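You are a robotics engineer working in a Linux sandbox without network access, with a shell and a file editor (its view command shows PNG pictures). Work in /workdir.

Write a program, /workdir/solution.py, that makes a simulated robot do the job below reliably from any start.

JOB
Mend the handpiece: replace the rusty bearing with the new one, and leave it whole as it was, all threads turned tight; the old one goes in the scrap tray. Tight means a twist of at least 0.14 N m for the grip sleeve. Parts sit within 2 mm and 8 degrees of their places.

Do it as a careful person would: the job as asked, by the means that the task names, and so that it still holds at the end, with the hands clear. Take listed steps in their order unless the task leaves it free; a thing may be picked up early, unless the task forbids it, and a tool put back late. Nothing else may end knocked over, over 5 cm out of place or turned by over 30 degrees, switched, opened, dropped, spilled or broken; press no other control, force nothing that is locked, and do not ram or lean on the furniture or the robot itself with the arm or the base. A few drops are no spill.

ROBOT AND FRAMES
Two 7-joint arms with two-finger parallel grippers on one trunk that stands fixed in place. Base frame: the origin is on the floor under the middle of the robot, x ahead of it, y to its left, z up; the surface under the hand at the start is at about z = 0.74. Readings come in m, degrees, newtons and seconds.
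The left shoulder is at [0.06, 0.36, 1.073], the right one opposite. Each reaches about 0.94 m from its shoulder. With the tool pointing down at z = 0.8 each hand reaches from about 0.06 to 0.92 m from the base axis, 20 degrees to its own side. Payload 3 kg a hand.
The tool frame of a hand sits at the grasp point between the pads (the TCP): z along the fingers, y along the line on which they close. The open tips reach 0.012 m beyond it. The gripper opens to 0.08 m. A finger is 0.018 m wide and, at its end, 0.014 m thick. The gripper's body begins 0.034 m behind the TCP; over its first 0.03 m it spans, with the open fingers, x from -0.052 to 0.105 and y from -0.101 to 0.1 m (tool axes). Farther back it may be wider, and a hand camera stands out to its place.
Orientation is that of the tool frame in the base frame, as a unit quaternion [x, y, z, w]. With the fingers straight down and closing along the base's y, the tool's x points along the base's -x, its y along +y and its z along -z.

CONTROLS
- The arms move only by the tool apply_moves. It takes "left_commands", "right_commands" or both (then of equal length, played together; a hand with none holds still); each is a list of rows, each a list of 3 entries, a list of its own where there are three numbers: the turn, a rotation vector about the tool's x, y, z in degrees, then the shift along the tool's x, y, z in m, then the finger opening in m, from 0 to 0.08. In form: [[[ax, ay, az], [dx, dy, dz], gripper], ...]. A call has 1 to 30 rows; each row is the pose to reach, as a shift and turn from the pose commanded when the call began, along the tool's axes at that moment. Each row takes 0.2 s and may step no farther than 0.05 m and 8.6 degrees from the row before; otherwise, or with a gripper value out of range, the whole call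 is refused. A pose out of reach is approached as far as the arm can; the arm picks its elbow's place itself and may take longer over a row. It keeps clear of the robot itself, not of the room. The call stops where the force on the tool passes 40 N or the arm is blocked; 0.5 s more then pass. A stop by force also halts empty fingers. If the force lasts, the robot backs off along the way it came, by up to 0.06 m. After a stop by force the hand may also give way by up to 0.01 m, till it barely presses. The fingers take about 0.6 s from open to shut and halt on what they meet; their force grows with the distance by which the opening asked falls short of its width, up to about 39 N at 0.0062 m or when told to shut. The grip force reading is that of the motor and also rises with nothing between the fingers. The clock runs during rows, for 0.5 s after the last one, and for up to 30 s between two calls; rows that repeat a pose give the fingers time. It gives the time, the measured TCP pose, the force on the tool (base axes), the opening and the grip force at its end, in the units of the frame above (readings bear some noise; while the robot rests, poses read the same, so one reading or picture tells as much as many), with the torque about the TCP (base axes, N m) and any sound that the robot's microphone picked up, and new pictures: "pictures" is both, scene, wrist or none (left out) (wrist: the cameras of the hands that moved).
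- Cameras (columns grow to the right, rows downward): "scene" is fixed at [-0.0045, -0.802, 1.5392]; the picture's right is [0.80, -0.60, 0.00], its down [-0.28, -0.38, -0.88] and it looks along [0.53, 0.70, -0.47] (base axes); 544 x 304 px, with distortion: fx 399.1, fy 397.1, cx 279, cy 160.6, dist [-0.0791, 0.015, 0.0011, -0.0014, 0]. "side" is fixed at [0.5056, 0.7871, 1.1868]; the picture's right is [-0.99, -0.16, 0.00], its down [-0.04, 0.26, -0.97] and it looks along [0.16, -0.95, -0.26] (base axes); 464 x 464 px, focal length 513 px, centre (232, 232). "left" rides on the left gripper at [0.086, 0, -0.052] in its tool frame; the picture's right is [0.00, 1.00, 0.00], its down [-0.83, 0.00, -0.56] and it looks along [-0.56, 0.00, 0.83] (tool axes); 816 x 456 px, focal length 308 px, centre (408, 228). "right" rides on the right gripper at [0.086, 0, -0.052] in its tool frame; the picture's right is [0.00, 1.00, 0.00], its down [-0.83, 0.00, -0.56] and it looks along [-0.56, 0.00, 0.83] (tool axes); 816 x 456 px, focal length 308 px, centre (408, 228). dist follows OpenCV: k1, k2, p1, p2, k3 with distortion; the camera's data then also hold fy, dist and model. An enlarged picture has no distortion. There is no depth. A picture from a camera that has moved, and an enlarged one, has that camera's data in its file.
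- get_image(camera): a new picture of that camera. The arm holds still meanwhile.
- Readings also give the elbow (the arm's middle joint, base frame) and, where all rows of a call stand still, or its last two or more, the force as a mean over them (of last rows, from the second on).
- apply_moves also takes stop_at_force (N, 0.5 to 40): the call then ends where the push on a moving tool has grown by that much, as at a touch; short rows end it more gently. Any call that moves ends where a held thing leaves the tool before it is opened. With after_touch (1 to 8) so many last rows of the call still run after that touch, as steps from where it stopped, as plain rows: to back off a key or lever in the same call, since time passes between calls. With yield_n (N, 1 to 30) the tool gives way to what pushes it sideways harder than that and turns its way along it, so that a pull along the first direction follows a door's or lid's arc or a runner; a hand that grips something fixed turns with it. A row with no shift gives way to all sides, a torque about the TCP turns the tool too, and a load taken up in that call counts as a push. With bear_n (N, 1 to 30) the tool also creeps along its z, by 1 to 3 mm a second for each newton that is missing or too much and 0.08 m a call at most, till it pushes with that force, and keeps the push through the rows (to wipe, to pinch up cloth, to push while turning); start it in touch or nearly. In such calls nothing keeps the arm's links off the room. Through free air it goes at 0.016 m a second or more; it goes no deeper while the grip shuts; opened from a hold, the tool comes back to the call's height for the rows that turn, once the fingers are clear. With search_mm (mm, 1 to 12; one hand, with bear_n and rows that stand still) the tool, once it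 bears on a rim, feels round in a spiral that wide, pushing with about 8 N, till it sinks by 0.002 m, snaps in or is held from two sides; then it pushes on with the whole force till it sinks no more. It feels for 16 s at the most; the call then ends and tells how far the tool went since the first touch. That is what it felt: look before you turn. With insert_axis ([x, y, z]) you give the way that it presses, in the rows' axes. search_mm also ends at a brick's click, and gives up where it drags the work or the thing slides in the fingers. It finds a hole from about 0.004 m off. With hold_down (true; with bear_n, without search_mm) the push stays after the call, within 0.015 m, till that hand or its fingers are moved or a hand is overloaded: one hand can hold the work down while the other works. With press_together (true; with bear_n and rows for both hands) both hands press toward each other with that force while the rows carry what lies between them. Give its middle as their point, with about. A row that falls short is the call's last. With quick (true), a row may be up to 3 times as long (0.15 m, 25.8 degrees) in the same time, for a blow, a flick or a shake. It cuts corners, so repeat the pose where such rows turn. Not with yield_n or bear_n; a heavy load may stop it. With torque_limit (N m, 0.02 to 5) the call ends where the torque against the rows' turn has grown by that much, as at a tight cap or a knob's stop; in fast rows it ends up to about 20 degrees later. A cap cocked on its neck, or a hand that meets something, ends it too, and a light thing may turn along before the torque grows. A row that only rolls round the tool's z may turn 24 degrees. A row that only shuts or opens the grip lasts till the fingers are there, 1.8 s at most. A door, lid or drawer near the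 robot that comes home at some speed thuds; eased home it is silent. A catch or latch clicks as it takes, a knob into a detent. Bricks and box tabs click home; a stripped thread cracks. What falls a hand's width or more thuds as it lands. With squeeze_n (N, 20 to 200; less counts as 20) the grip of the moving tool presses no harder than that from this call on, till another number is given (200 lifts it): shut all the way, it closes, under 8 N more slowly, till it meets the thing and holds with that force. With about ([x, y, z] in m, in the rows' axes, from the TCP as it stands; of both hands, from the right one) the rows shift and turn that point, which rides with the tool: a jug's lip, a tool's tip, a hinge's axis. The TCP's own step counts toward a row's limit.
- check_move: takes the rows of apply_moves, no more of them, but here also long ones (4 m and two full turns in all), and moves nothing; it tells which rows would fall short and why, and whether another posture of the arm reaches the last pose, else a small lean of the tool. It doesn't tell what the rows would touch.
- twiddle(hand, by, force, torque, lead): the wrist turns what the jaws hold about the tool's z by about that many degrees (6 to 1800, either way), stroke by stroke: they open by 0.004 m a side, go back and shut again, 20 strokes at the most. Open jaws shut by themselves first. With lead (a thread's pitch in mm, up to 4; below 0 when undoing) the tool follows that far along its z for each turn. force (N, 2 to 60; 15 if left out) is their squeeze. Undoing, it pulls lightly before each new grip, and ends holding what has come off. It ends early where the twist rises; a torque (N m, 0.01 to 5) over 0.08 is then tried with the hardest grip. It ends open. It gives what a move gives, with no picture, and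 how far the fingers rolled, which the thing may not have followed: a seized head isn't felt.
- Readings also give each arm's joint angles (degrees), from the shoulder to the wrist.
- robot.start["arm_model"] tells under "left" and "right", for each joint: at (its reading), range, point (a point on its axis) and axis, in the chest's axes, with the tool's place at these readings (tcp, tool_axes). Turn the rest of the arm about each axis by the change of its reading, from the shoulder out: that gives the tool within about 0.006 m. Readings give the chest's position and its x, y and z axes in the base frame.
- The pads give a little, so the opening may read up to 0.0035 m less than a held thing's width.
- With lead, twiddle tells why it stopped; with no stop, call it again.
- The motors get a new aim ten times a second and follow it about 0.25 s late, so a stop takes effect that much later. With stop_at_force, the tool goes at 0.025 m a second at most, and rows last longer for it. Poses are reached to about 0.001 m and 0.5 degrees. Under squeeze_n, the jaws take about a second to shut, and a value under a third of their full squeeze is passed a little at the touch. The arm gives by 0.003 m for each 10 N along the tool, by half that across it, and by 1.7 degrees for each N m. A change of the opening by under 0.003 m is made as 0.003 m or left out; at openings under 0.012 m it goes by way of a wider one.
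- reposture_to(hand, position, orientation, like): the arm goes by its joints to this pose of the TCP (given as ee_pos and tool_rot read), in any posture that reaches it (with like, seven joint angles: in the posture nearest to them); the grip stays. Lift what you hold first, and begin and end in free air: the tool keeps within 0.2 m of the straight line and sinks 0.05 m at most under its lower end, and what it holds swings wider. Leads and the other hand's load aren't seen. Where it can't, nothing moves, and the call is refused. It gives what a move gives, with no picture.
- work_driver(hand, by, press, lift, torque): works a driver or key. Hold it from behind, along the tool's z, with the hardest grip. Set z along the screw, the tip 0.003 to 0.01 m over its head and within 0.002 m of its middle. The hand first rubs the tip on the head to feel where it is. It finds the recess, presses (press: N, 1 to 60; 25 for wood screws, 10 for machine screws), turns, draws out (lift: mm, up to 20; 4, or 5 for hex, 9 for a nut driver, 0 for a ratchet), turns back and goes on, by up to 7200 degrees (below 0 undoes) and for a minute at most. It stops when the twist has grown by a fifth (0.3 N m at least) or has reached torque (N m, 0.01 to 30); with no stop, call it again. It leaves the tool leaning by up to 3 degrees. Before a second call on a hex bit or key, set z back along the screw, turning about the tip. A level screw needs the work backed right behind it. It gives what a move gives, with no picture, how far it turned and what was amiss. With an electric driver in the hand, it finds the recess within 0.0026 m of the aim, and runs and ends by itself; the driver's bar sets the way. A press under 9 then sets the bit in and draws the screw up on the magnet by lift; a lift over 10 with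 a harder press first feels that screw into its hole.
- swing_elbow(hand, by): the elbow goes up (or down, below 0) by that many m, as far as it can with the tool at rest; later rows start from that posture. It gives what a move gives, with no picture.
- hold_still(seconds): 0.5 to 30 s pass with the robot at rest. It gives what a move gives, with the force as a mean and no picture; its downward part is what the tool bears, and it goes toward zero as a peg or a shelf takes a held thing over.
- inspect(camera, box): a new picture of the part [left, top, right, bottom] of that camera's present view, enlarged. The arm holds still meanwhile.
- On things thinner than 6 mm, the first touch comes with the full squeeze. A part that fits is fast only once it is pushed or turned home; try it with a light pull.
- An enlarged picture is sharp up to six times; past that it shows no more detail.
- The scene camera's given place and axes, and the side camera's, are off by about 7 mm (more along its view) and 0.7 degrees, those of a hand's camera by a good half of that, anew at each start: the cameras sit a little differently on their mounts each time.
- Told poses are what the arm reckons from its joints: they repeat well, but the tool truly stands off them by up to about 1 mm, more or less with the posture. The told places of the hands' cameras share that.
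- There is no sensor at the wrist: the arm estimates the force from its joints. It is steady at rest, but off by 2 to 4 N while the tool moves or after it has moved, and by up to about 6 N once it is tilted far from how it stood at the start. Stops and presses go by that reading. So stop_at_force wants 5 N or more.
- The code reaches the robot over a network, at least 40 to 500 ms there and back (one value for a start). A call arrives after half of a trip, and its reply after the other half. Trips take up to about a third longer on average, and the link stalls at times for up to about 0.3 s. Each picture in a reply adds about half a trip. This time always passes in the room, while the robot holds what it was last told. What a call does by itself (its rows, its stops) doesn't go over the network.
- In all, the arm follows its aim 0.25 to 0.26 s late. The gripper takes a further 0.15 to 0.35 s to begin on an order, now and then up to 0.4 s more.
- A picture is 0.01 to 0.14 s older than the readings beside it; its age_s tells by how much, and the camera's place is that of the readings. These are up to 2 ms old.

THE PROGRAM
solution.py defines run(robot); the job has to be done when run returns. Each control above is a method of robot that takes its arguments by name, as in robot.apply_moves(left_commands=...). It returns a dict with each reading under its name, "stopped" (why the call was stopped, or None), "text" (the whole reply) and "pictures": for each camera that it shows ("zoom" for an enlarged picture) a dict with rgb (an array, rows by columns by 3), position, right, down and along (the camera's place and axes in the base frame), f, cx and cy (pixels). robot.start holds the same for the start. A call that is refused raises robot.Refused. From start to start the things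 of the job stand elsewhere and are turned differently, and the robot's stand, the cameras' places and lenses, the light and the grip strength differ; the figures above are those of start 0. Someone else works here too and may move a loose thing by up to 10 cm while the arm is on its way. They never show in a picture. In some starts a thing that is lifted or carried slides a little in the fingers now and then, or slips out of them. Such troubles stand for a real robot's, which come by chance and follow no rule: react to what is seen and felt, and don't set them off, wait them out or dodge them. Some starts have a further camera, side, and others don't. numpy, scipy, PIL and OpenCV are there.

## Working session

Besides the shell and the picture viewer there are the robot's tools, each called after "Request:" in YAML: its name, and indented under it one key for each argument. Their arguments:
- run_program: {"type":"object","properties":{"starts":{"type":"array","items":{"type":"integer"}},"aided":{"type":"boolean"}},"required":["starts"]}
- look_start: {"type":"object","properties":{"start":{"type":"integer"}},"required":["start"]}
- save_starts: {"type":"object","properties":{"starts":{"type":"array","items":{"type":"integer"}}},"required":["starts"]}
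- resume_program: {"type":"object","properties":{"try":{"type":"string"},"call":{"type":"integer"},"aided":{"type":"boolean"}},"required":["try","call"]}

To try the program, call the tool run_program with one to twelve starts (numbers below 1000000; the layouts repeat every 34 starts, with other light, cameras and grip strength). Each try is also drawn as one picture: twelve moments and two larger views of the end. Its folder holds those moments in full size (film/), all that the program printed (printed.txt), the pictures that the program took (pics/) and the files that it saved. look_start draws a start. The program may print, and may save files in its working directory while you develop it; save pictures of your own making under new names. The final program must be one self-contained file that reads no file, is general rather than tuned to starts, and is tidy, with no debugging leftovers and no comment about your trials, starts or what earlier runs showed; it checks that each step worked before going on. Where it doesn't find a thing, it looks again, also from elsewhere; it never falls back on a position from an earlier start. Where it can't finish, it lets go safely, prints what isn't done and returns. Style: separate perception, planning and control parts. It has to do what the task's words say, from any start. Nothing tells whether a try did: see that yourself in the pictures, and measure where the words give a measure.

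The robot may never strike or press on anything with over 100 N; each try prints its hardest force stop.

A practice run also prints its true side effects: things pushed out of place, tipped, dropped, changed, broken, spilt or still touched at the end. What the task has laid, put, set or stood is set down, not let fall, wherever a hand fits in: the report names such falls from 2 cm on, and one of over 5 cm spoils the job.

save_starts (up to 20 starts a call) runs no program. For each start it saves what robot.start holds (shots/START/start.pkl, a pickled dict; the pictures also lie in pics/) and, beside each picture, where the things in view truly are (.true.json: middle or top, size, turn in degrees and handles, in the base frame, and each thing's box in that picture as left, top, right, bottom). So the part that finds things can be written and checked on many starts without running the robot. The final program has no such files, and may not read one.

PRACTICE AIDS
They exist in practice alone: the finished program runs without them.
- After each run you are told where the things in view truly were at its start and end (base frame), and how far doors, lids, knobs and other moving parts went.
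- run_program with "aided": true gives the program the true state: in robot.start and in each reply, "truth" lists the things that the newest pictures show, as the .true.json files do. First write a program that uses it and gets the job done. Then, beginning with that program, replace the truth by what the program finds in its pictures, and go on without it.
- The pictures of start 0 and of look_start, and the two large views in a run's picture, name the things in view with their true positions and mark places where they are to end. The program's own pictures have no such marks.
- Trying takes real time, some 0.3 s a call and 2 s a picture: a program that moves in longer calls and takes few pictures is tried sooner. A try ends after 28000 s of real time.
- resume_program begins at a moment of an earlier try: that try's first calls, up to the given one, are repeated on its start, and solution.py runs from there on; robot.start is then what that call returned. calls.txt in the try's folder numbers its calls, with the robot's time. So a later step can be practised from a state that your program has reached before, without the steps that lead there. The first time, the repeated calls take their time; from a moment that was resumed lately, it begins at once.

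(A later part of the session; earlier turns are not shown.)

```bash
cd /workdir; cat dev/src/50_control.py; sed -n 1,200p dev/src/60_job.py
```

```text
# ======================================================================================
# Control
# ======================================================================================

class Trouble(Exception):
    """A step did not work."""


class DeadEnd(Trouble):
    """A step did not work, and trying it again will not help."""


class Arm:
    """One arm with its gripper and camera."""
    GIVE = 0.00055      # how far the hand yields upright for each newton

    def __init__(self, robot, side):
        self.robot, self.side = robot, side
        self.limb = Limb(side, robot.start)
        self.first_picture = robot.start['pictures'][side]
        self.read(robot.start)
        self.trust_reading()
        self.opening = min(self.width, 0.08)
        self.hold = None
        self.mount_error, self.mount_support = measure_mount(self.first_picture, self.width)
        self.table_tint = table_tint(View(self.first_picture, self.mount_error))

    def call(self, control, **arguments):
        try:
            return getattr(self.robot, control)(**arguments)
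        except self.robot.Refused as refusal:
            raise Trouble(f'a call for the {self.side} arm was refused: {refusal}') from refusal

    # Readings

    def read(self, reply):
        self.pose = Pose(np.array(reply[f'{self.side}_ee_pos']),
                         Rotation.from_quat(reply[f'{self.side}_tool_rot']).as_matrix())
        self.width = reply[f'{self.side}_width']
        self.roll = reply[f'{self.side}_joint angles'][6]
        self.stopped = reply['stopped']
        self.clicked = any(line.startswith('heard') and 'snap' in line for line in reply['text'].splitlines())
        self.fell_short = 'out of reach' in reply['text']

    def trust_reading(self):
        """Rows count from the pose last commanded, which is not told; take the measured pose for it."""
        self.aim, self.aim_doubt, self.turn_doubt = self.pose, 1.0, 1.0

    @property
    def stance(self):
        by_joint = self.limb.azimuth_at(self.aim.p, self.roll)
        azimuth = by_joint + wrapped(heading(self.aim.R[:, 1]) + 90 - by_joint)
        tilt = np.degrees(np.arctan2(self.aim.R[2, 0], -self.aim.R[2, 2]))
        return Stance(self.aim.p, azimuth, float(tilt))

    @property
    def lag(self):
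        """How far the hand stands above its aim."""
        return self.pose.p[2] - self.aim.p[2]

    @property
    def is_loaded(self):
        return self.hold is not None and self.opening == 0 and self.width > 0.0012

    def is_at(self, stance):
        return norm(self.pose.p - stance.p) < 0.005 and norm(turn_of(self.pose.R.T @ stance.pose.R)) < 3

    # Pictures

    def view_of(self, picture):
        view = View(picture, self.mount_error)
        view.table_tint = self.table_tint
        for block in FINGER_BLOCKS:
            for corners in on_both_fingers(block, self.width):
                view.cover(view.tool.place(corners))
        return view

    def picture(self):
        return self.call('get_image', camera=self.side)['pictures'][self.side]

    def look(self):
        return self.view_of(self.picture())

    def zoom(self, point, size):
        """An enlarged picture that shows a field of the given size round a point."""
        whole = self.first_picture
        frame = np.array(np.shape(whole['rgb'])[1::-1], float)
        local = (self.pose @ CAMERA_MOUNT).local(point)
        scale = whole['f'] / max(local[2], 0.02)
        half = frame / 2 * np.clip(scale * size / frame[1], 1 / 6, 0.95)
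        middle = np.clip(scale * local[:2] + (whole['cx'], whole['cy']), half, frame - half)
        box = [int(round(edge)) for edge in (*(middle - half), *(middle + half))]
        return self.view_of(self.call('inspect', camera=self.side, box=box)['pictures']['zoom'])

    def check_mount(self):
        """Measure the camera's place again, against the present background, unless it is sure already."""
        if self.mount_support < 0.8 and self.opening > 0:
            error, support = measure_mount(self.picture(), self.width)
            if support > self.mount_support:
                self.mount_error, self.mount_support = error, support

    # Motion

    def commands(self, poses):
        rows, turn = [], np.zeros(3)
        for step in (self.aim.inverse() @ pose for pose in poses):
            short = turn_of(step.R)
            turn = short if norm(short - turn) < 180 else short - 360 * unit(short)
            rows.append([turn.tolist(), step.p.tolist(), self.opening])
        return {f'{self.side}_commands': rows}

    def can_reach(self, *stances):
        """Ask the robot whether the hand can travel to the first of the stances and go on through the others."""
        way = steps_through([self.stance, *route(self.stance, stances[0], self.hold)], 1.0, 80) + list(stances)
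        answer = self.call('check_move', **self.commands([stance.pose for stance in way]))['text']
        short = re.findall(r'\d+', answer.partition('fall short')[2].partition('(')[0])
        return all(int(row) < len(way) - len(stances) for row in short)

    def play(self, stances, free=True):
        """Send stances as rows.  After a move through free air the reading mends the reckoned aim."""
        gap = turn_of(self.aim.R.T @ stances[0].pose.R)
        shares = np.linspace(0, 1, int(np.ceil(norm(gap) / 8.3)) + 1)[1:-1]
        poses = [Pose(self.aim.p, self.aim.R @ turned(gap * share)) for share in shares]
        poses += [stance.pose for stance in stances]
        for first in range(0, len(poses), 30):
            start, rows = self.aim, poses[first:first + 30]
            self.read(self.call('apply_moves', **self.commands(rows)))
            if self.stopped or self.fell_short:
                self.trust_reading()
                if self.stopped:
                    raise Trouble(f'the {self.side} hand was stopped: {self.stopped}')
                return
            self.aim = rows[-1]
            self.aim_doubt += (norm(self.aim.p - start.p) / 0.1) ** 2 * (self.turn_doubt + 0.05) + 0.02
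            self.turn_doubt += 0.02
            if free:
                self.aim_doubt /= self.aim_doubt + 1
                self.turn_doubt /= self.turn_doubt + 1
                self.aim = Pose(self.aim.p + self.aim_doubt * (self.pose.p - self.aim.p),
                                self.aim.R @ turned(self.turn_doubt * turn_of(self.aim.R.T @ self.pose.R)))

    def move(self, *stances, speed=0.03, free=True):
        self.play(steps_through([self.stance, *stances], speed), free)

    def rise(self):
        self.move(passing(self.stance, self.hold), speed=0.015)

    def cross_to(self, goal):
        """Go up and across to above a stance."""
        for _ in range(2):
            waypoints = route(self.stance, goal, self.hold)
            self.move(*waypoints)
            if self.is_at(waypoints[-1]):
                return
        self.limb.missed.append(goal)
        raise Trouble(f'the {self.side} hand cannot get over {goal.p.round(3)}')

    def travel(self, goal):
        """Go up, across and down to a stance, slowly at the end.  A stance that it fails to get to is noted."""
        if not is_close(self.stance, goal):
            self.cross_to(goal)
        if self.aim.p[2] > goal.p[2] + 0.012:
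            way = [self.stance, goal.at_height(self.aim.p[2]), goal.raised(0.01)]
            steps = steps_through(way, 0.03) + steps_through([way[-1], goal], 0.004)
        else:
            steps = steps_through([self.stance, *route(self.stance, goal, self.hold), goal], 0.015)
        try:
            self.play(steps)
            if not self.is_at(goal):
                self.move(goal, speed=0.004)
            if not self.is_at(goal):
                raise Trouble(f'the {self.side} hand cannot get to {goal.p.round(3)}')
        except Trouble:
            if self.hold is None:
                self.limb.missed.append(goal)
            raise

    def settle(self, goal, tolerance=0.0003):
        """Come to a stance exactly; small wiggles get the joints over their friction."""
        self.travel(goal)
        for wiggle in range(6):
            error = goal.p - self.pose.p
            if norm(error[:2]) < tolerance and abs(error[2]) < 0.0006:
                return
            self.play([replace(goal, p=goal.p + MM * (towards(137 * wiggle) + 2 * UP)), goal, goal])

    def set_jaws(self, opening):
        """Open to a width, or shut with the whole force if it is 0."""
        if opening != self.opening:
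            self.opening = opening
            self.play([self.stance] * 4, free=False)

    def feel_down(self, stance, force, step=0.0015):
        """Go down in short steps till the hand is at a stance or a catch snaps (True), or it bears with a force."""
        for _ in range(int((self.aim.p[2] - stance.p[2] + force * self.GIVE) / step) + 4):
            if self.pose.p[2] < stance.p[2] + 0.0005:
                return True
            if self.lag > force * self.GIVE:
                break
            self.play([stance.at_height(self.aim.p[2] - step)] * 2, free=False)
            if self.clicked:
                return True
        return False

    def relax(self):
        """Stop pushing or pulling."""
        self.move(self.stance.at_height(self.pose.p[2]), speed=0.004, free=False)

    def wring(self, stance, axis, swing, end_z, pitch):
        """Turn to and fro about the spindle while the aim moves to a height, by `pitch` for each degree turned.

        The turning uses up most of the friction of a tight fit, so the part does not slide in the fingers.
        """
        quarter = np.linspace(0, swing, int(np.ceil(swing / 8)) + 1)
        angles = np.concatenate([quarter[1:], quarter[-2::-1], -quarter[1:], -quarter[-2::-1]])
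        start_z = self.aim.p[2]
        angles = np.tile(angles, 1 + int(abs(end_z - start_z) / (4 * swing * pitch)))
        heights = np.linspace(start_z, end_z, len(angles) + 1)[1:]
        self.play([stance.swung(angle, axis).at_height(z) for angle, z in zip(angles, heights)], free=False)

    def twiddle_until(self, news, **options):
        """Turn the held part on its thread, stroke by stroke.  Returns whether it ended with the awaited news."""
        for _ in range(4):
            self.read(self.call('twiddle', hand=self.side, force=30, **options))
            self.trust_reading()
            self.opening = 0.0 if self.width < self.hold.part.width + 0.001 else min(self.width, 0.08)
            if news in (self.stopped or ''):
                return True
        return False


# ======================================================================================
# The job: finding things
# ======================================================================================

LOOKOUT_SHIFTS = ((0, 0.2, 0), (0, -0.2, 0), (-0.2, 0, 0))
SWING = 40              # how far a bearing is wrung to either side with the fingers upright
RING_SWING = 24         # and with the fingers tilted
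RING_TILT = 34.0        # this takes the palm past the end of the spindle


def needed(found, complaint):
    if found is None:
        raise Trouble(complaint)
    return found


class Scout:
    """Moves the cameras about to find out where things are."""

    def __init__(self, robot):
        self.arms = [Arm(robot, side) for side in ('left', 'right')]
        self.worker = self.arm = None       # the arm that works at the handpiece, and the one now in use
        self.bench = self.axis = None
        self.post = None                    # the worker's upright stance over the spindle
        self.liked_roll = 0                 # differs from attempt to attempt, to come at things from other sides
        self.mounted = {part: part.seat for part in STACK}      # the height of each part that is on the handpiece
        self.height_bias = {}               # how much too high each shape looks there

    # Bringing the arms into place

    def retire(self, arm):
        rest = np.array([0.35, 0.45 * arm.limb.sign, 1.2])
        arm.travel(Stance(rest, arm.limb.azimuth_at(rest, 0)))

    def other(self, arm):
        return self.arms[arm is self.arms[0]]

    def use(self, arm):
        """Make an arm the one in use, with the other out of its way."""
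        if arm is not self.arm:
            self.retire(self.other(arm))
            self.arm = arm

    def use_for_looking(self, place):
        """Stay with the arm in use if it holds something or is near enough to a place, else take the nearer one."""
        if self.arm is None or (self.arm.hold is None and norm(self.arm.limb.shoulder - place) > 0.92):
            self.use(min(self.arms, key=lambda arm: norm(arm.limb.shoulder - place)))

    def first_in_reach(self, arm, ranked, sweep=lambda stance: [stance]):
        """The first of some ranked stances that an arm can take, or None."""
        for stance in islice(ranked, 60):
            self.use(arm)
            if arm.can_reach(*sweep(stance)):
                return stance
        return None

    def stance_at_handpiece(self, z, tilt, swing=0):
        """A stance of the worker over the spindle from which it can swing to both sides, or None."""
        def sweep(stance):
            return [stance.swung(angle, self.axis) for angle in sorted({0, -swing, swing}, key=abs)]

        limb = self.worker.limb
        candidates = stances_over(limb, at_height(self.axis, z), [tilt], self.liked_roll, swing)
        ranked = rank_stances(limb, candidates, SLEEVE.opening, self.bench.obstacles(handpiece=False), sweep=sweep)
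        return self.first_in_reach(self.worker, ranked, sweep)

    def look_around(self, place):
        """Pictures from high over a place, or from as near to it as the arm gets."""
        self.use_for_looking(place)
        lookout, views = self.arm.limb.nearest_over(place, 0.68, 1.12), []
        for roll in (90, 0, -90, -180):
            self.arm.travel(Stance(lookout, self.arm.limb.azimuth_at(lookout, roll)))
            self.arm.check_mount()
            views.append(self.arm.look())
        return views

    def hover_to_see(self, place, turn=0):
        """Bring a camera within good sight of a place on the table, with the fixture not in between."""
        self.use_for_looking(place)
        limb, aside = self.arm.limb, (place - self.axis)[:2]
        roll = limb.roll_for(place, heading(aside)) if norm(aside) < 0.09 else self.liked_roll
        candidates = stances_over(limb, limb.nearest_over(place, 0.75, LOOKING_Z), [0], roll + np.copysign(turn, -45 - roll))
        ranked = rank_stances(limb, candidates, self.arm.opening, self.bench.obstacles())
        self.arm.travel(next(ranked, candidates[0].at_height(1.05)))

    # The larger things

    def seek(self, name, test, size, views, centre):
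        """Find a flat thing in the pictures, adding some from other places until it is found."""
        for shift in (None, *LOOKOUT_SHIFTS):
            if shift:
                views += self.look_around(centre + shift)
            pose = find_rectangle(views, centre, 0.5, test, size)
            if pose is not None:
                return pose
        raise DeadEnd(f'the {name} is nowhere to be seen')

    def survey(self):
        views = [arm.view_of(arm.first_picture) for arm in self.arms]
        plate = self.seek('fixture', is_blue, PLATE_SIZE, views, np.array([0.7, 0, TABLE_Z]))
        self.worker = min(self.arms, key=lambda arm: norm(arm.limb.shoulder - plate.p))
        self.use(self.worker)
        views += self.look_around(plate.p)
        tray = self.seek('tray', is_red, TRAY_SIZE, views, plate.p)
        block = self.seek('bur block', is_wood, BLOCK_SIZE, views, plate.p)
        self.axis = self.find_axis(plate.p)
        self.bench = Bench(Pose(at_height(self.axis, TABLE_Z), plate.R), find_card(views, plate.p), tray, block,
                           TopView(views, plate.p, 0.36, 3 * MM), self.mounted)
        self.post = needed(self.stance_at_handpiece(LOWEST_TCP_OVER_SPINDLE, 0, SWING + 5),
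                           'there is no room for the hand at the handpiece')
        self.search(NEW_BEARING, plate.p, views)

    def find_axis(self, near):
        """Place the spindle by the nose cone, seen from three sides."""
        self.use(self.worker)
        arm, cone, views = self.arm, Pose(at_height(near, CONE.seat)), []
        for roll in (-170, -85, 0):
            arm.travel(Stance(at_height(cone.p, 0.95), arm.limb.azimuth_at(cone.p, roll)))
            view = arm.zoom(cone.place(CONE.shape.middle), 0.065)
            fit = locate_resting(CONE, view, cone, 0.012)
            if fit.support > CONE.sure:
                cone = fit.pose
                views.append(view)
        if len(views) < 2:
            raise Trouble('the handpiece cannot be made out on its fixture')
        return at_height(cone.p + refine_shape(CONE.shape, views, cone, [0.002] * 3, [0, 0, 0]).pose.p, 0) / 2

    def find_tray(self):
        self.hover_to_see(self.bench.tray.p)
        self.bench.tray = self.seek('tray', is_red, TRAY_SIZE, [self.arm.look()], self.bench.tray.p)

    def find_block(self):
        self.hover_to_see(self.bench.block.p)
        self.bench.block = self.seek('bur block', is_wood, BLOCK_SIZE, [self.arm.look()], self.bench.block.p)

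    # The parts

    def sees_on_spindle(self, part, highest, sure):
        """Look for a part from its seat up to a height, from three sides if need be, and note where it is."""
        self.use(self.worker)
        self.arm.set_jaws(part.opening)
        lowest, top = part.seat - 0.003, highest + part.shape.length
        for turn in (0, SWING, -SWING):
            self.arm.travel(self.post.swung(turn, self.axis).at_height(max(top + 0.018, SPINDLE_TOP + 0.013)))
            view = self.arm.zoom(at_height(self.axis, (lowest + top) / 2), part.width + 0.8 * (top - lowest))
            fit = locate_on_axis(part, view, self.axis, lowest, highest)
            if fit.support > sure:
                self.mounted[part] = fit.pose.p[2] - self.height_bias.get(part.shape, 0.0)
                return True
        return False

    def sees_resting(self, part, guess, reach):
        """Look for a part that rests about as guessed, and note where it is."""
        view = self.arm.zoom(guess.place(part.shape.middle), 2 * reach + part.width + part.shape.length)
        fit = locate_resting(part, view, guess, reach)
        if fit.support > part.sure:
            self.bench.loose[part] = fit.pose
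        return fit.support > part.sure

    def strays(self, views, centre, reach):
        """What the pictures show on the table besides the things whose places are known."""
        hold = self.arm.hold
        held = [part_points(hold.part, self.arm.pose @ hold.pose)] if hold else []
        return find_strays(views, self.bench.bodies() + held, centre, reach)

    def places_to_search(self, near, views):
        """Places where a part may be, each with its reach.  More pictures are taken as they are needed."""
        def odd_places(pictures, centre, reach):
            return [(patch.pose.p, 0.006 + min(patch.length / 2, 0.02)) for patch in self.strays(pictures, centre, reach)[:6]]

        if views:
            yield from odd_places(views, near, 0.35)
        self.hover_to_see(near)
        yield from odd_places([self.arm.look()], near, 0.15)
        yield from odd_places(self.look_around(near), near, 0.35)
        yield from ((place, 0.018) for place in self.bench.nooks(near))
        for centre in self.bench.plate.p + LOOKOUT_SHIFTS:
            yield from odd_places(self.look_around(centre), centre, 0.4)

    def identify(self, part, place, reach):
        """Whether a part is near a place, in any pose; it has to be seen there from two sides."""
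        self.hover_to_see(place)
        view = self.arm.zoom(place + part.shape.radius * UP, 2 * reach + part.width + part.shape.length)
        fit = max(likely_poses(part, view, place, reach), key=lambda fit: fit.support)
        middle = fit.pose.place(part.shape.middle)
        taken = any(norm(pose.place(other.shape.middle) - middle) < 0.008 for other, pose in self.bench.loose.items())
        if taken or fit.support < part.sure or not resembles(part, view, fit.pose):
            return False
        self.hover_to_see(middle, turn=70)
        return self.sees_resting(part, fit.pose, 0.003)

    def search(self, part, near, views=()):
        near = at_height(near, TABLE_Z)
        if not any(self.identify(part, place, reach) for place, reach in self.places_to_search(near, views)):
            raise DeadEnd(f'the {part.name} is nowhere to be seen')

    def find(self, part, near):
        """Find out where a part is that was last known near a place."""
```

```bash
cd /workdir; sed -n 200,640p dev/src/60_job.py
```

```text
        """Find out where a part is that was last known near a place."""
        at_handpiece = self.mounted.pop(part, None) or norm((near - self.axis)[:2]) < 0.03
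        self.bench.loose.pop(part, None)
        if at_handpiece and self.sees_on_spindle(part, max(part.mouth, SPINDLE_TOP) + 0.002, part.sure):
            return
        if part is BUR:
            self.find_block()
            if self.sees_resting(BUR, self.bench.bur_in_block(), 0.006):
                return
        self.search(part, near)

    def check_hold(self):
        """See how the part now sits in the fingers."""
        arm, part = self.arm, self.arm.hold.part
        if not arm.is_loaded:
            raise Trouble(f'the {part.name} is no longer in the fingers')
        middle, size = (arm.pose @ arm.hold.pose).place(part.shape.middle), 0.008 + part.width + part.shape.length
        found, support = locate_in_fingers(arm.zoom(middle, size), arm.hold)
        if support < part.sure + 0.17:
            shifted, better = locate_in_fingers(arm.zoom(middle - 0.2 * size * UP, 1.4 * size), arm.hold, freely=True)
            if better > support + 0.06:
                found, support = shifted, better
        if support < 0.35:
            raise Trouble(f'the {part.name} cannot be made out in the fingers')
        arm.hold = found
        return found


# ======================================================================================
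# The job: taking and putting
# ======================================================================================

class Handler(Scout):
    """Takes parts from the table, and puts them there, in the tray or in the bur block."""

    def grip(self, part, stance, pose):
        arm = self.arm
        arm.set_jaws(part.opening)
        arm.settle(stance, 0.0005)
        arm.set_jaws(0.0)
        if not -0.0045 < arm.width - part.width < 0.001:
            arm.set_jaws(max(part.opening, arm.width + 0.004))
            raise Trouble(f'the fingers did not close on the {part.name}')
        hold = Hold.of(part, stance.pose, pose)
        arm.hold = replace(hold, foot=hold.foot * (1, 0, 1))

    def let_go(self):
        arm = self.arm
        arm.relax()
        opening, arm.hold = arm.hold.part.opening, None
        arm.set_jaws(opening)

    def carrying_to(self, azimuth, foot):
        """The stance in which the held part stands upright with its foot at a place."""
        hold = self.arm.hold
        return Stance(foot, azimuth, hold.tilt).bringing(hold.foot, foot)

    def glance(self, place):
        """What has come to be near a place since the table was surveyed."""
        return self.strays([self.arm.look()], at_height(place, TABLE_Z), 0.13)

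    def choose_grasp(self, part, arms, strays=()):
        """The best stance for taking a resting part, or None.  Its arm is then the one in use."""
        pose = self.bench.loose[part]
        obstacles = self.bench.obstacles(part, strays=strays, floor=part.shape.lowest(pose))
        for least, arm, only_good in product((0.005, LEAST_CLEARANCE), arms, (True, False)):
            candidates = grasps(arm.limb, part, pose, self.liked_roll, only_good)
            stance = self.first_in_reach(arm, rank_stances(arm.limb, candidates, part.opening, obstacles, least))
            if stance:
                return stance
        return None

    def stance_aside(self, part, stance):
        """A stance for looking at a standing part from about a quarter turn off a given one, or None."""
        candidates = [other for other in stances_over(self.arm.limb, stance.p + 0.03 * UP, TILTS, self.arm.roll)
                      if 60 < abs(other.azimuth - stance.azimuth) < 110]
        return self.first_in_reach(self.arm, rank_stances(self.arm.limb, candidates, part.opening, self.bench.obstacles(part)))

    def look_closely(self, part, stance):
        """Place a resting part from just over a stance.  Returns the plane in which its axis is seen."""
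        pose = self.bench.loose[part]
        self.arm.travel(above_surface(stance, part_points(part, pose)[:, 2].max() + 0.018))
        if not self.sees_resting(part, pose, 0.006):
            raise Trouble(f'the {part.name} does not rest where it should')
        return sight_plane(self.bench.loose[part], self.arm.pose)

    def pick_up(self, part, arm):
        """Take a resting part with an arm or, if that cannot get at it, with the other."""
        stance = needed(self.choose_grasp(part, (arm, self.other(arm))), f'the {part.name} cannot be got at')
        arm, pose = self.arm, self.bench.loose[part]
        arm.set_jaws(part.opening)
        arm.travel(hovering(stance, None))
        strays = self.glance(stance.p)
        stance = (strays and self.choose_grasp(part, [arm], strays)) or stance
        aside = self.stance_aside(part, stance) if part is BUR and pose.is_upright else None
        planes = [self.look_closely(part, lookout) for lookout in (aside, stance) if lookout]
        seen = set_in_planes(self.bench.loose[part], part.waist, planes) if aside else self.bench.loose[part]
        turn = 0 if seen.is_upright else wrapped(heading(seen.axis) - heading(pose.axis))
        self.grip(part, grasping(part, seen, stance.azimuth + turn, stance.tilt), seen)
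        del self.bench.loose[part]
        arm.move(arm.stance.raised(0.025), speed=0.005 if part is BUR else 0.01)
        self.check_hold()

    def choose_landing(self, landings):
        """The first of some stances, each with its spot, that the arm in use can take, or None."""
        return next((landing for landing in islice(landings, 60) if self.arm.can_reach(landing[0])), None)

    def spot_on_table(self, taker, strays=()):
        return self.choose_landing(table_landings(self.bench, self.arm.limb, taker.limb, self.arm.hold,
                                                  self.liked_roll, strays))

    def land(self, stance, spot):
        """Lower the held part onto a spot by feel, let go, and see that it rests there."""
        arm, part = self.arm, self.arm.hold.part
        stance, resting = placing(arm.hold, spot, stance.azimuth, stance.tilt)
        arm.travel(stance.raised(0.004))
        arm.feel_down(stance.raised(-0.0015), 3)
        self.let_go()
        self.bench.loose[part] = resting
        self.look_closely(part, arm.stance)

    def set_down(self, taker):
        """Put the held part on a bare spot, standing if it can be, where an arm can take it well."""
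        arm, strays = self.arm, []
        for _ in range(3):
            stance, spot = needed(self.spot_on_table(taker, strays) or self.spot_on_table(taker),
                                  f'there is no room to set the {arm.hold.part.name} down')
            arm.travel(hovering(stance, arm.hold))
            tilt, seen = placing_tilt(self.check_hold()), self.glance(spot)
            strays += seen
            in_the_way = seen and arm.limb.clearance(stance, arm.hold.part.opening,
                                                     self.bench.obstacles(strays=seen)) < AMPLE_CLEARANCE
            if abs(tilt - stance.tilt) < 4 and not in_the_way:
                break
        self.land(stance, spot)

    def lay_in_tray(self):
        """Lay the held part in the tray.  Returns False if the arm in use cannot get there."""
        self.find_tray()
        landing = self.choose_landing(tray_landings(self.bench, self.arm.limb, self.arm.hold, self.liked_roll))
        if landing:
            self.arm.travel(hovering(landing[0], self.arm.hold))
            self.check_hold()
            self.land(*landing)
        return landing is not None

    def stance_at_block(self, tilts):
        limb, place = self.worker.limb, self.bench.bur_in_block().place(BUR.grip * UP)
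        candidates = stances_over(limb, place, tilts, self.liked_roll)
        return self.first_in_reach(self.worker, rank_stances(limb, candidates, BUR.opening, self.bench.obstacles()))

    def stow_bur(self):
        """Stand the held bur in the middle hole of its block.  Returns False if it does not get in there."""
        arm = self.arm
        self.find_block()
        stance = self.stance_at_block([arm.hold.tilt])
        if stance is None:
            return False
        hole = self.bench.block.place(HOLE_PLACES[1])
        arm.travel(self.carrying_to(stance.azimuth, hole + 0.02 * UP))
        self.check_hold()
        fit = locate_holes(arm.zoom(hole, 0.05), self.bench.block)
        if fit.support < 0.45:
            return False
        self.bench.block = fit.pose
        hole = aim = fit.pose.place(HOLE_PLACES[1])
        for _ in range(8):
            arm.settle(self.carrying_to(stance.azimuth, aim + 0.003 * UP))
            if arm.feel_down(self.carrying_to(stance.azimuth, aim - 0.004 * UP), 3.5, 0.001):
                break
            view = arm.zoom(hole, 0.04)
            tip = view.tool.place(locate_in_fingers(view, arm.hold)[0].foot)
            rim = locate_holes(view, self.bench.block).pose.place(HOLE_PLACES[1])
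            aim = at_height(view.tool.place(arm.hold.foot), hole[2]) + rim - view.on_level(view.project(tip), hole[2])
            arm.move(arm.stance.raised(0.005))
        else:
            return False
        arm.feel_down(self.carrying_to(stance.azimuth, aim - HOLE_DEPTH * UP), 3.5, 0.003)
        self.let_go()
        self.bench.loose[BUR] = self.bench.bur_in_block()
        self.look_closely(BUR, arm.stance)
        return True

    def release(self):
        """Open the hand in use without letting anything fall, and raise it."""
        arm = self.arm
        if arm.is_loaded and arm.hold.part not in self.mounted:
            stance, _ = needed(self.spot_on_table(arm), f'there is no room to set the {arm.hold.part.name} down')
            arm.travel(hovering(stance, arm.hold))
            arm.feel_down(stance, 3, 0.002)
        if arm.hold:
            self.let_go()
        arm.rise()


# ======================================================================================
# The job: work at the handpiece
# ======================================================================================

TIGHTENING_TORQUE = 0.3
THREAD_PITCH = 1.0      # in mm
ENTRY_SHIFTS = np.array([(0, 0, 0), (0, 0, 0), (1, 0, 0), (-1, 0, 0), (0, 1, 0), (0, -1, 0), (2, 0, 0), (-2, 0, 0)]) * MM


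class Fitter(Handler):
    """Takes parts off the handpiece and puts them on."""

    def __init__(self, robot):
        super().__init__(robot)
        self.slack = set()      # the parts that still have to be turned tight or snapped in

    def grip_on_spindle(self, part, lowest=np.inf):
        """Grip a mounted part so that it can be pulled off, or brought down to a height."""
        self.use(self.worker)
        foot = at_height(self.axis, self.mounted[part])
        stance = self.post.at_height(max(foot[2] + part.grip, LOWEST_TCP_OVER_SPINDLE))
        if is_deep(part, min(foot[2], lowest)):
            stance = needed(self.stance_at_handpiece(foot[2] + 0.013, RING_TILT, RING_SWING),
                            f'there is no room to get at the {part.name}')
            stance = stance.bringing(tip_edge(RING_TILT), foot - 0.002 * UP - MM * towards(stance.azimuth))
        elif part is BUR:
            at_block = self.stance_at_block(TILTS)
            stance = (at_block and self.stance_at_handpiece(stance.p[2], at_block.tilt)) or stance
        self.grip(part, stance, Pose(foot))

    def leave_on_spindle(self, part):
        """Let go of a part on the spindle and see where it is then."""
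        height = self.arm.pose.place(self.arm.hold.foot)[2]
        self.let_go()
        if not self.sees_on_spindle(part, max(height, part.seat) + 0.012, 0.3):
            raise Trouble(f'the {part.name} is not seen on the spindle')

    def note_seat(self, part):
        """See how a part looks in its right place, before it is first touched."""
        if part.shape not in self.height_bias:
            self.sees_on_spindle(part, part.seat + 0.012, 0.3)
            bias = self.mounted[part] - part.seat
            self.height_bias[part.shape] = bias if abs(bias) < 0.002 else 0.0
            self.mounted[part] = part.seat

    def take_off(self, part):
        """Take a part off the handpiece and lift it clear."""
        arm = self.worker
        self.note_seat(part)
        for _ in range(3):
            if is_deep(part, self.mounted[part]):
                self.grip_on_spindle(part)
                arm.wring(arm.stance, self.axis, RING_SWING, arm.aim.p[2] + 0.022, 0.00004)
                self.leave_on_spindle(part)
        if is_deep(part, self.mounted[part]):
            raise Trouble(f'the {part.name} does not come up the spindle')
        self.grip_on_spindle(part)
        self.slack |= {part} & {SLEEVE, CONE, BUR}
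        stance = arm.stance
        clear_z = stance.p[2] + max(part.mouth, SPINDLE_TOP) - self.mounted[part] + 0.003
        if part in BEARINGS:
            arm.wring(stance, self.axis, SWING, clear_z, 0.000035)
            for _ in range(3):
                if arm.pose.p[2] < clear_z - 0.002:
                    arm.wring(stance, self.axis, SWING, arm.aim.p[2] + 0.004, 0.000035)
        else:
            if part is SLEEVE:
                if not arm.twiddle_until('come off', by=-1800, lead=-THREAD_PITCH):
                    raise Trouble('the grip sleeve does not come off its thread')
            arm.move(arm.stance.raised(0.02), speed=0.002, free=False)
        arm.move(arm.stance.at_height(max(clear_z, arm.aim.p[2]) + 0.007), speed=0.008)
        del self.mounted[part]
        self.check_hold()

    def entry_azimuth(self):
        """The azimuth from which the worker can fit the part as it is held now, or None."""
        hold = self.arm.hold
        if self.arm is not self.worker or not hold.is_sound:
            return None
        if abs(hold.tilt) < 3:
            return self.post.azimuth
        part = hold.part
        stance = self.stance_at_handpiece(part.seat + part.grip, hold.tilt, SWING if part in BEARINGS else 0)
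        return stance and stance.azimuth

    def fetch(self, part):
        """Bring a part over the spindle with a hold from which it can be fitted.  Returns the hand's azimuth."""
        for _ in range(5):
            if self.arm.hold is None:
                self.pick_up(part, self.worker)
            tilt, azimuth = self.arm.hold.tilt, self.entry_azimuth()
            if azimuth is not None:
                self.arm.cross_to(self.carrying_to(azimuth, at_height(self.axis, SPINDLE_TOP)))
                if self.check_hold().is_sound and abs(self.arm.hold.tilt - tilt) < 5:
                    return azimuth
            self.set_down(self.worker)
        raise Trouble(f'no good hold is to be had on the {part.name}')

    def enter(self, part, azimuth):
        """Start the held part on the spindle.  Returns whether it went on."""
        arm = self.arm
        for shift in ENTRY_SHIFTS @ turned(azimuth * UP).T:
            mouth = self.carrying_to(azimuth, at_height(self.axis + shift, max(part.mouth, SPINDLE_TOP)))
            arm.settle(mouth.raised(0.006))
            if part in BEARINGS:
                arm.move(mouth.raised(0.001), speed=0.003)
                arm.wring(mouth, self.axis, SWING, mouth.p[2] - 0.009, 0.00002)
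                went_on = arm.pose.p[2] < mouth.p[2] - 0.002
            else:
                depth = max(part.mouth, SPINDLE_TOP) - max(min(part.mouth, SPINDLE_TOP) - 0.005, part.seat + 0.006)
                went_on = arm.feel_down(mouth.raised(-depth), 6, 0.002)
            if went_on:
                self.mounted[part] = arm.pose.place(arm.hold.foot)[2]
                return True
            arm.move(mouth.raised(0.008), speed=0.005)
            if not self.check_hold().is_sound:
                break
        return False

    def drive(self, part):
        """Bring a part that is held on the spindle as near to its seat as this hold allows, and let go."""
        arm = self.arm
        stance = arm.stance
        seated = stance.raised(part.seat - stance.pose.place(arm.hold.foot)[2])
        if part in BEARINGS and stance.tilt > RING_TILT - 5:
            arm.wring(stance, self.axis, RING_SWING, seated.p[2] - 0.008, 0.00003)
        elif part in BEARINGS:
            arm.wring(stance, self.axis, SWING, max(seated.p[2] - 0.007, LOWEST_TCP_OVER_SPINDLE), 0.00003)
        elif part is SLEEVE:
            arm.feel_down(seated, 5, 0.003)
            centred = abs(stance.tilt) < 1.5 and norm((stance.p - self.axis)[:2]) < 0.001
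            if centred and arm.twiddle_until('torque asked', by=1800, lead=THREAD_PITCH, torque=TIGHTENING_TORQUE):
                self.slack.discard(part)
        elif part in (CONE, BUR):
            arm.feel_down(seated.raised(-0.005), 32 if part is CONE else 24, 0.002)
            if arm.clicked:
                self.slack.discard(part)
            elif arm.lag < 3 * arm.GIVE:
                del self.mounted[part]
                raise Trouble(f'the {part.name} has gone down beside its place')
        else:
            arm.feel_down(seated.at_height(max(seated.p[2], LOWEST_TCP_OVER_SPINDLE)), 4, 0.004)
        self.leave_on_spindle(part)

    def is_home(self, part, tolerance):
        return part not in self.slack and self.mounted[part] - part.seat < (0.0025 if part is SPRING else tolerance)


# ======================================================================================
# The job: its steps
# ======================================================================================

LIKED_ROLLS = (0, 0, -60, 60, -120, 0, -60, 60)      # one for each attempt at a step


class Job(Fitter):
    """The steps.  Each goes on from wherever its part is, so that it can be tried again after trouble."""

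    def lay_aside(self, part):
        if part in self.mounted:
            self.take_off(part)
        if self.arm.hold and not (part is BUR and self.stow_bur()):
            self.set_down(self.worker)

    def scrap(self, part):
        if part in self.mounted:
            self.take_off(part)
        arm = self.worker
        for _ in range(4):
            if self.bench.in_tray(part):
                return
            if self.arm.hold is None:
                self.pick_up(part, arm)
            if not self.lay_in_tray():
                arm = self.other(self.arm)
                self.set_down(arm)
        raise Trouble('the tray cannot be got at')

    def check_scrapped(self, part):
        if self.bench.in_tray(part):
            self.find_tray()
            if not self.sees_resting(part, self.bench.loose[part], 0.012):
                self.find(part, self.bench.tray.p)
        self.scrap(part)

    def fit(self, part):
        if part not in self.mounted:
            if not self.enter(part, self.fetch(part)):
                self.set_down(self.worker)
                raise Trouble(f'the {part.name} does not go onto the spindle')
            self.drive(part)
        for _ in range(3):
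            if self.is_home(part, 0.001 if part in BEARINGS else 0.0018):
                return
            self.grip_on_spindle(part, part.seat)
            self.drive(part)
        if not self.is_home(part, 0.0018):
            self.take_off(part)
            raise Trouble(f'the {part.name} does not go home')

    def recover(self, part):
        """Get the hand into free air, and find out where a part has got to."""
        arm = self.arm
        if arm.is_loaded and part not in self.mounted:
            arm.rise()
            with suppress(Trouble):
                self.check_hold()
                return
        self.release()
        self.find(part, self.bench.loose[part].p if part in self.bench.loose else arm.pose.p)

    def persist(self, step, *part):
        for attempt, self.liked_roll in enumerate(LIKED_ROLLS):
            try:
                if attempt and part:
                    self.recover(*part)
                return step(*part)
            except Trouble as trouble:
                if isinstance(trouble, DeadEnd) or attempt == len(LIKED_ROLLS) - 1:
                    raise

    def run(self):
        steps = [('find the things on the table', self.survey)]
        steps += [(f'take the {part.name} off', self.lay_aside, part) for part in STACK[:0:-1]]
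        steps += [('put the rusty bearing in the scrap tray', self.scrap, RUSTY_BEARING)]
        steps += [(f'fit the {part.name}', self.fit, part) for part in (NEW_BEARING, *STACK[1:])]
        steps += [('see that the rusty bearing is in the scrap tray', self.check_scrapped, RUSTY_BEARING)]
        try:
            while steps:
                self.persist(*steps[0][1:])
                steps.pop(0)
        except Trouble as trouble:
            print(f'Gave up: {trouble}.')
            print('Not done: ' + '; '.join(name for name, *_ in steps) + '.')
        if self.arm is not None:
            with suppress(Trouble):
                self.release()
            with suppress(Trouble):
                self.retire(self.arm)


def run(robot):
    Job(robot).run()
```

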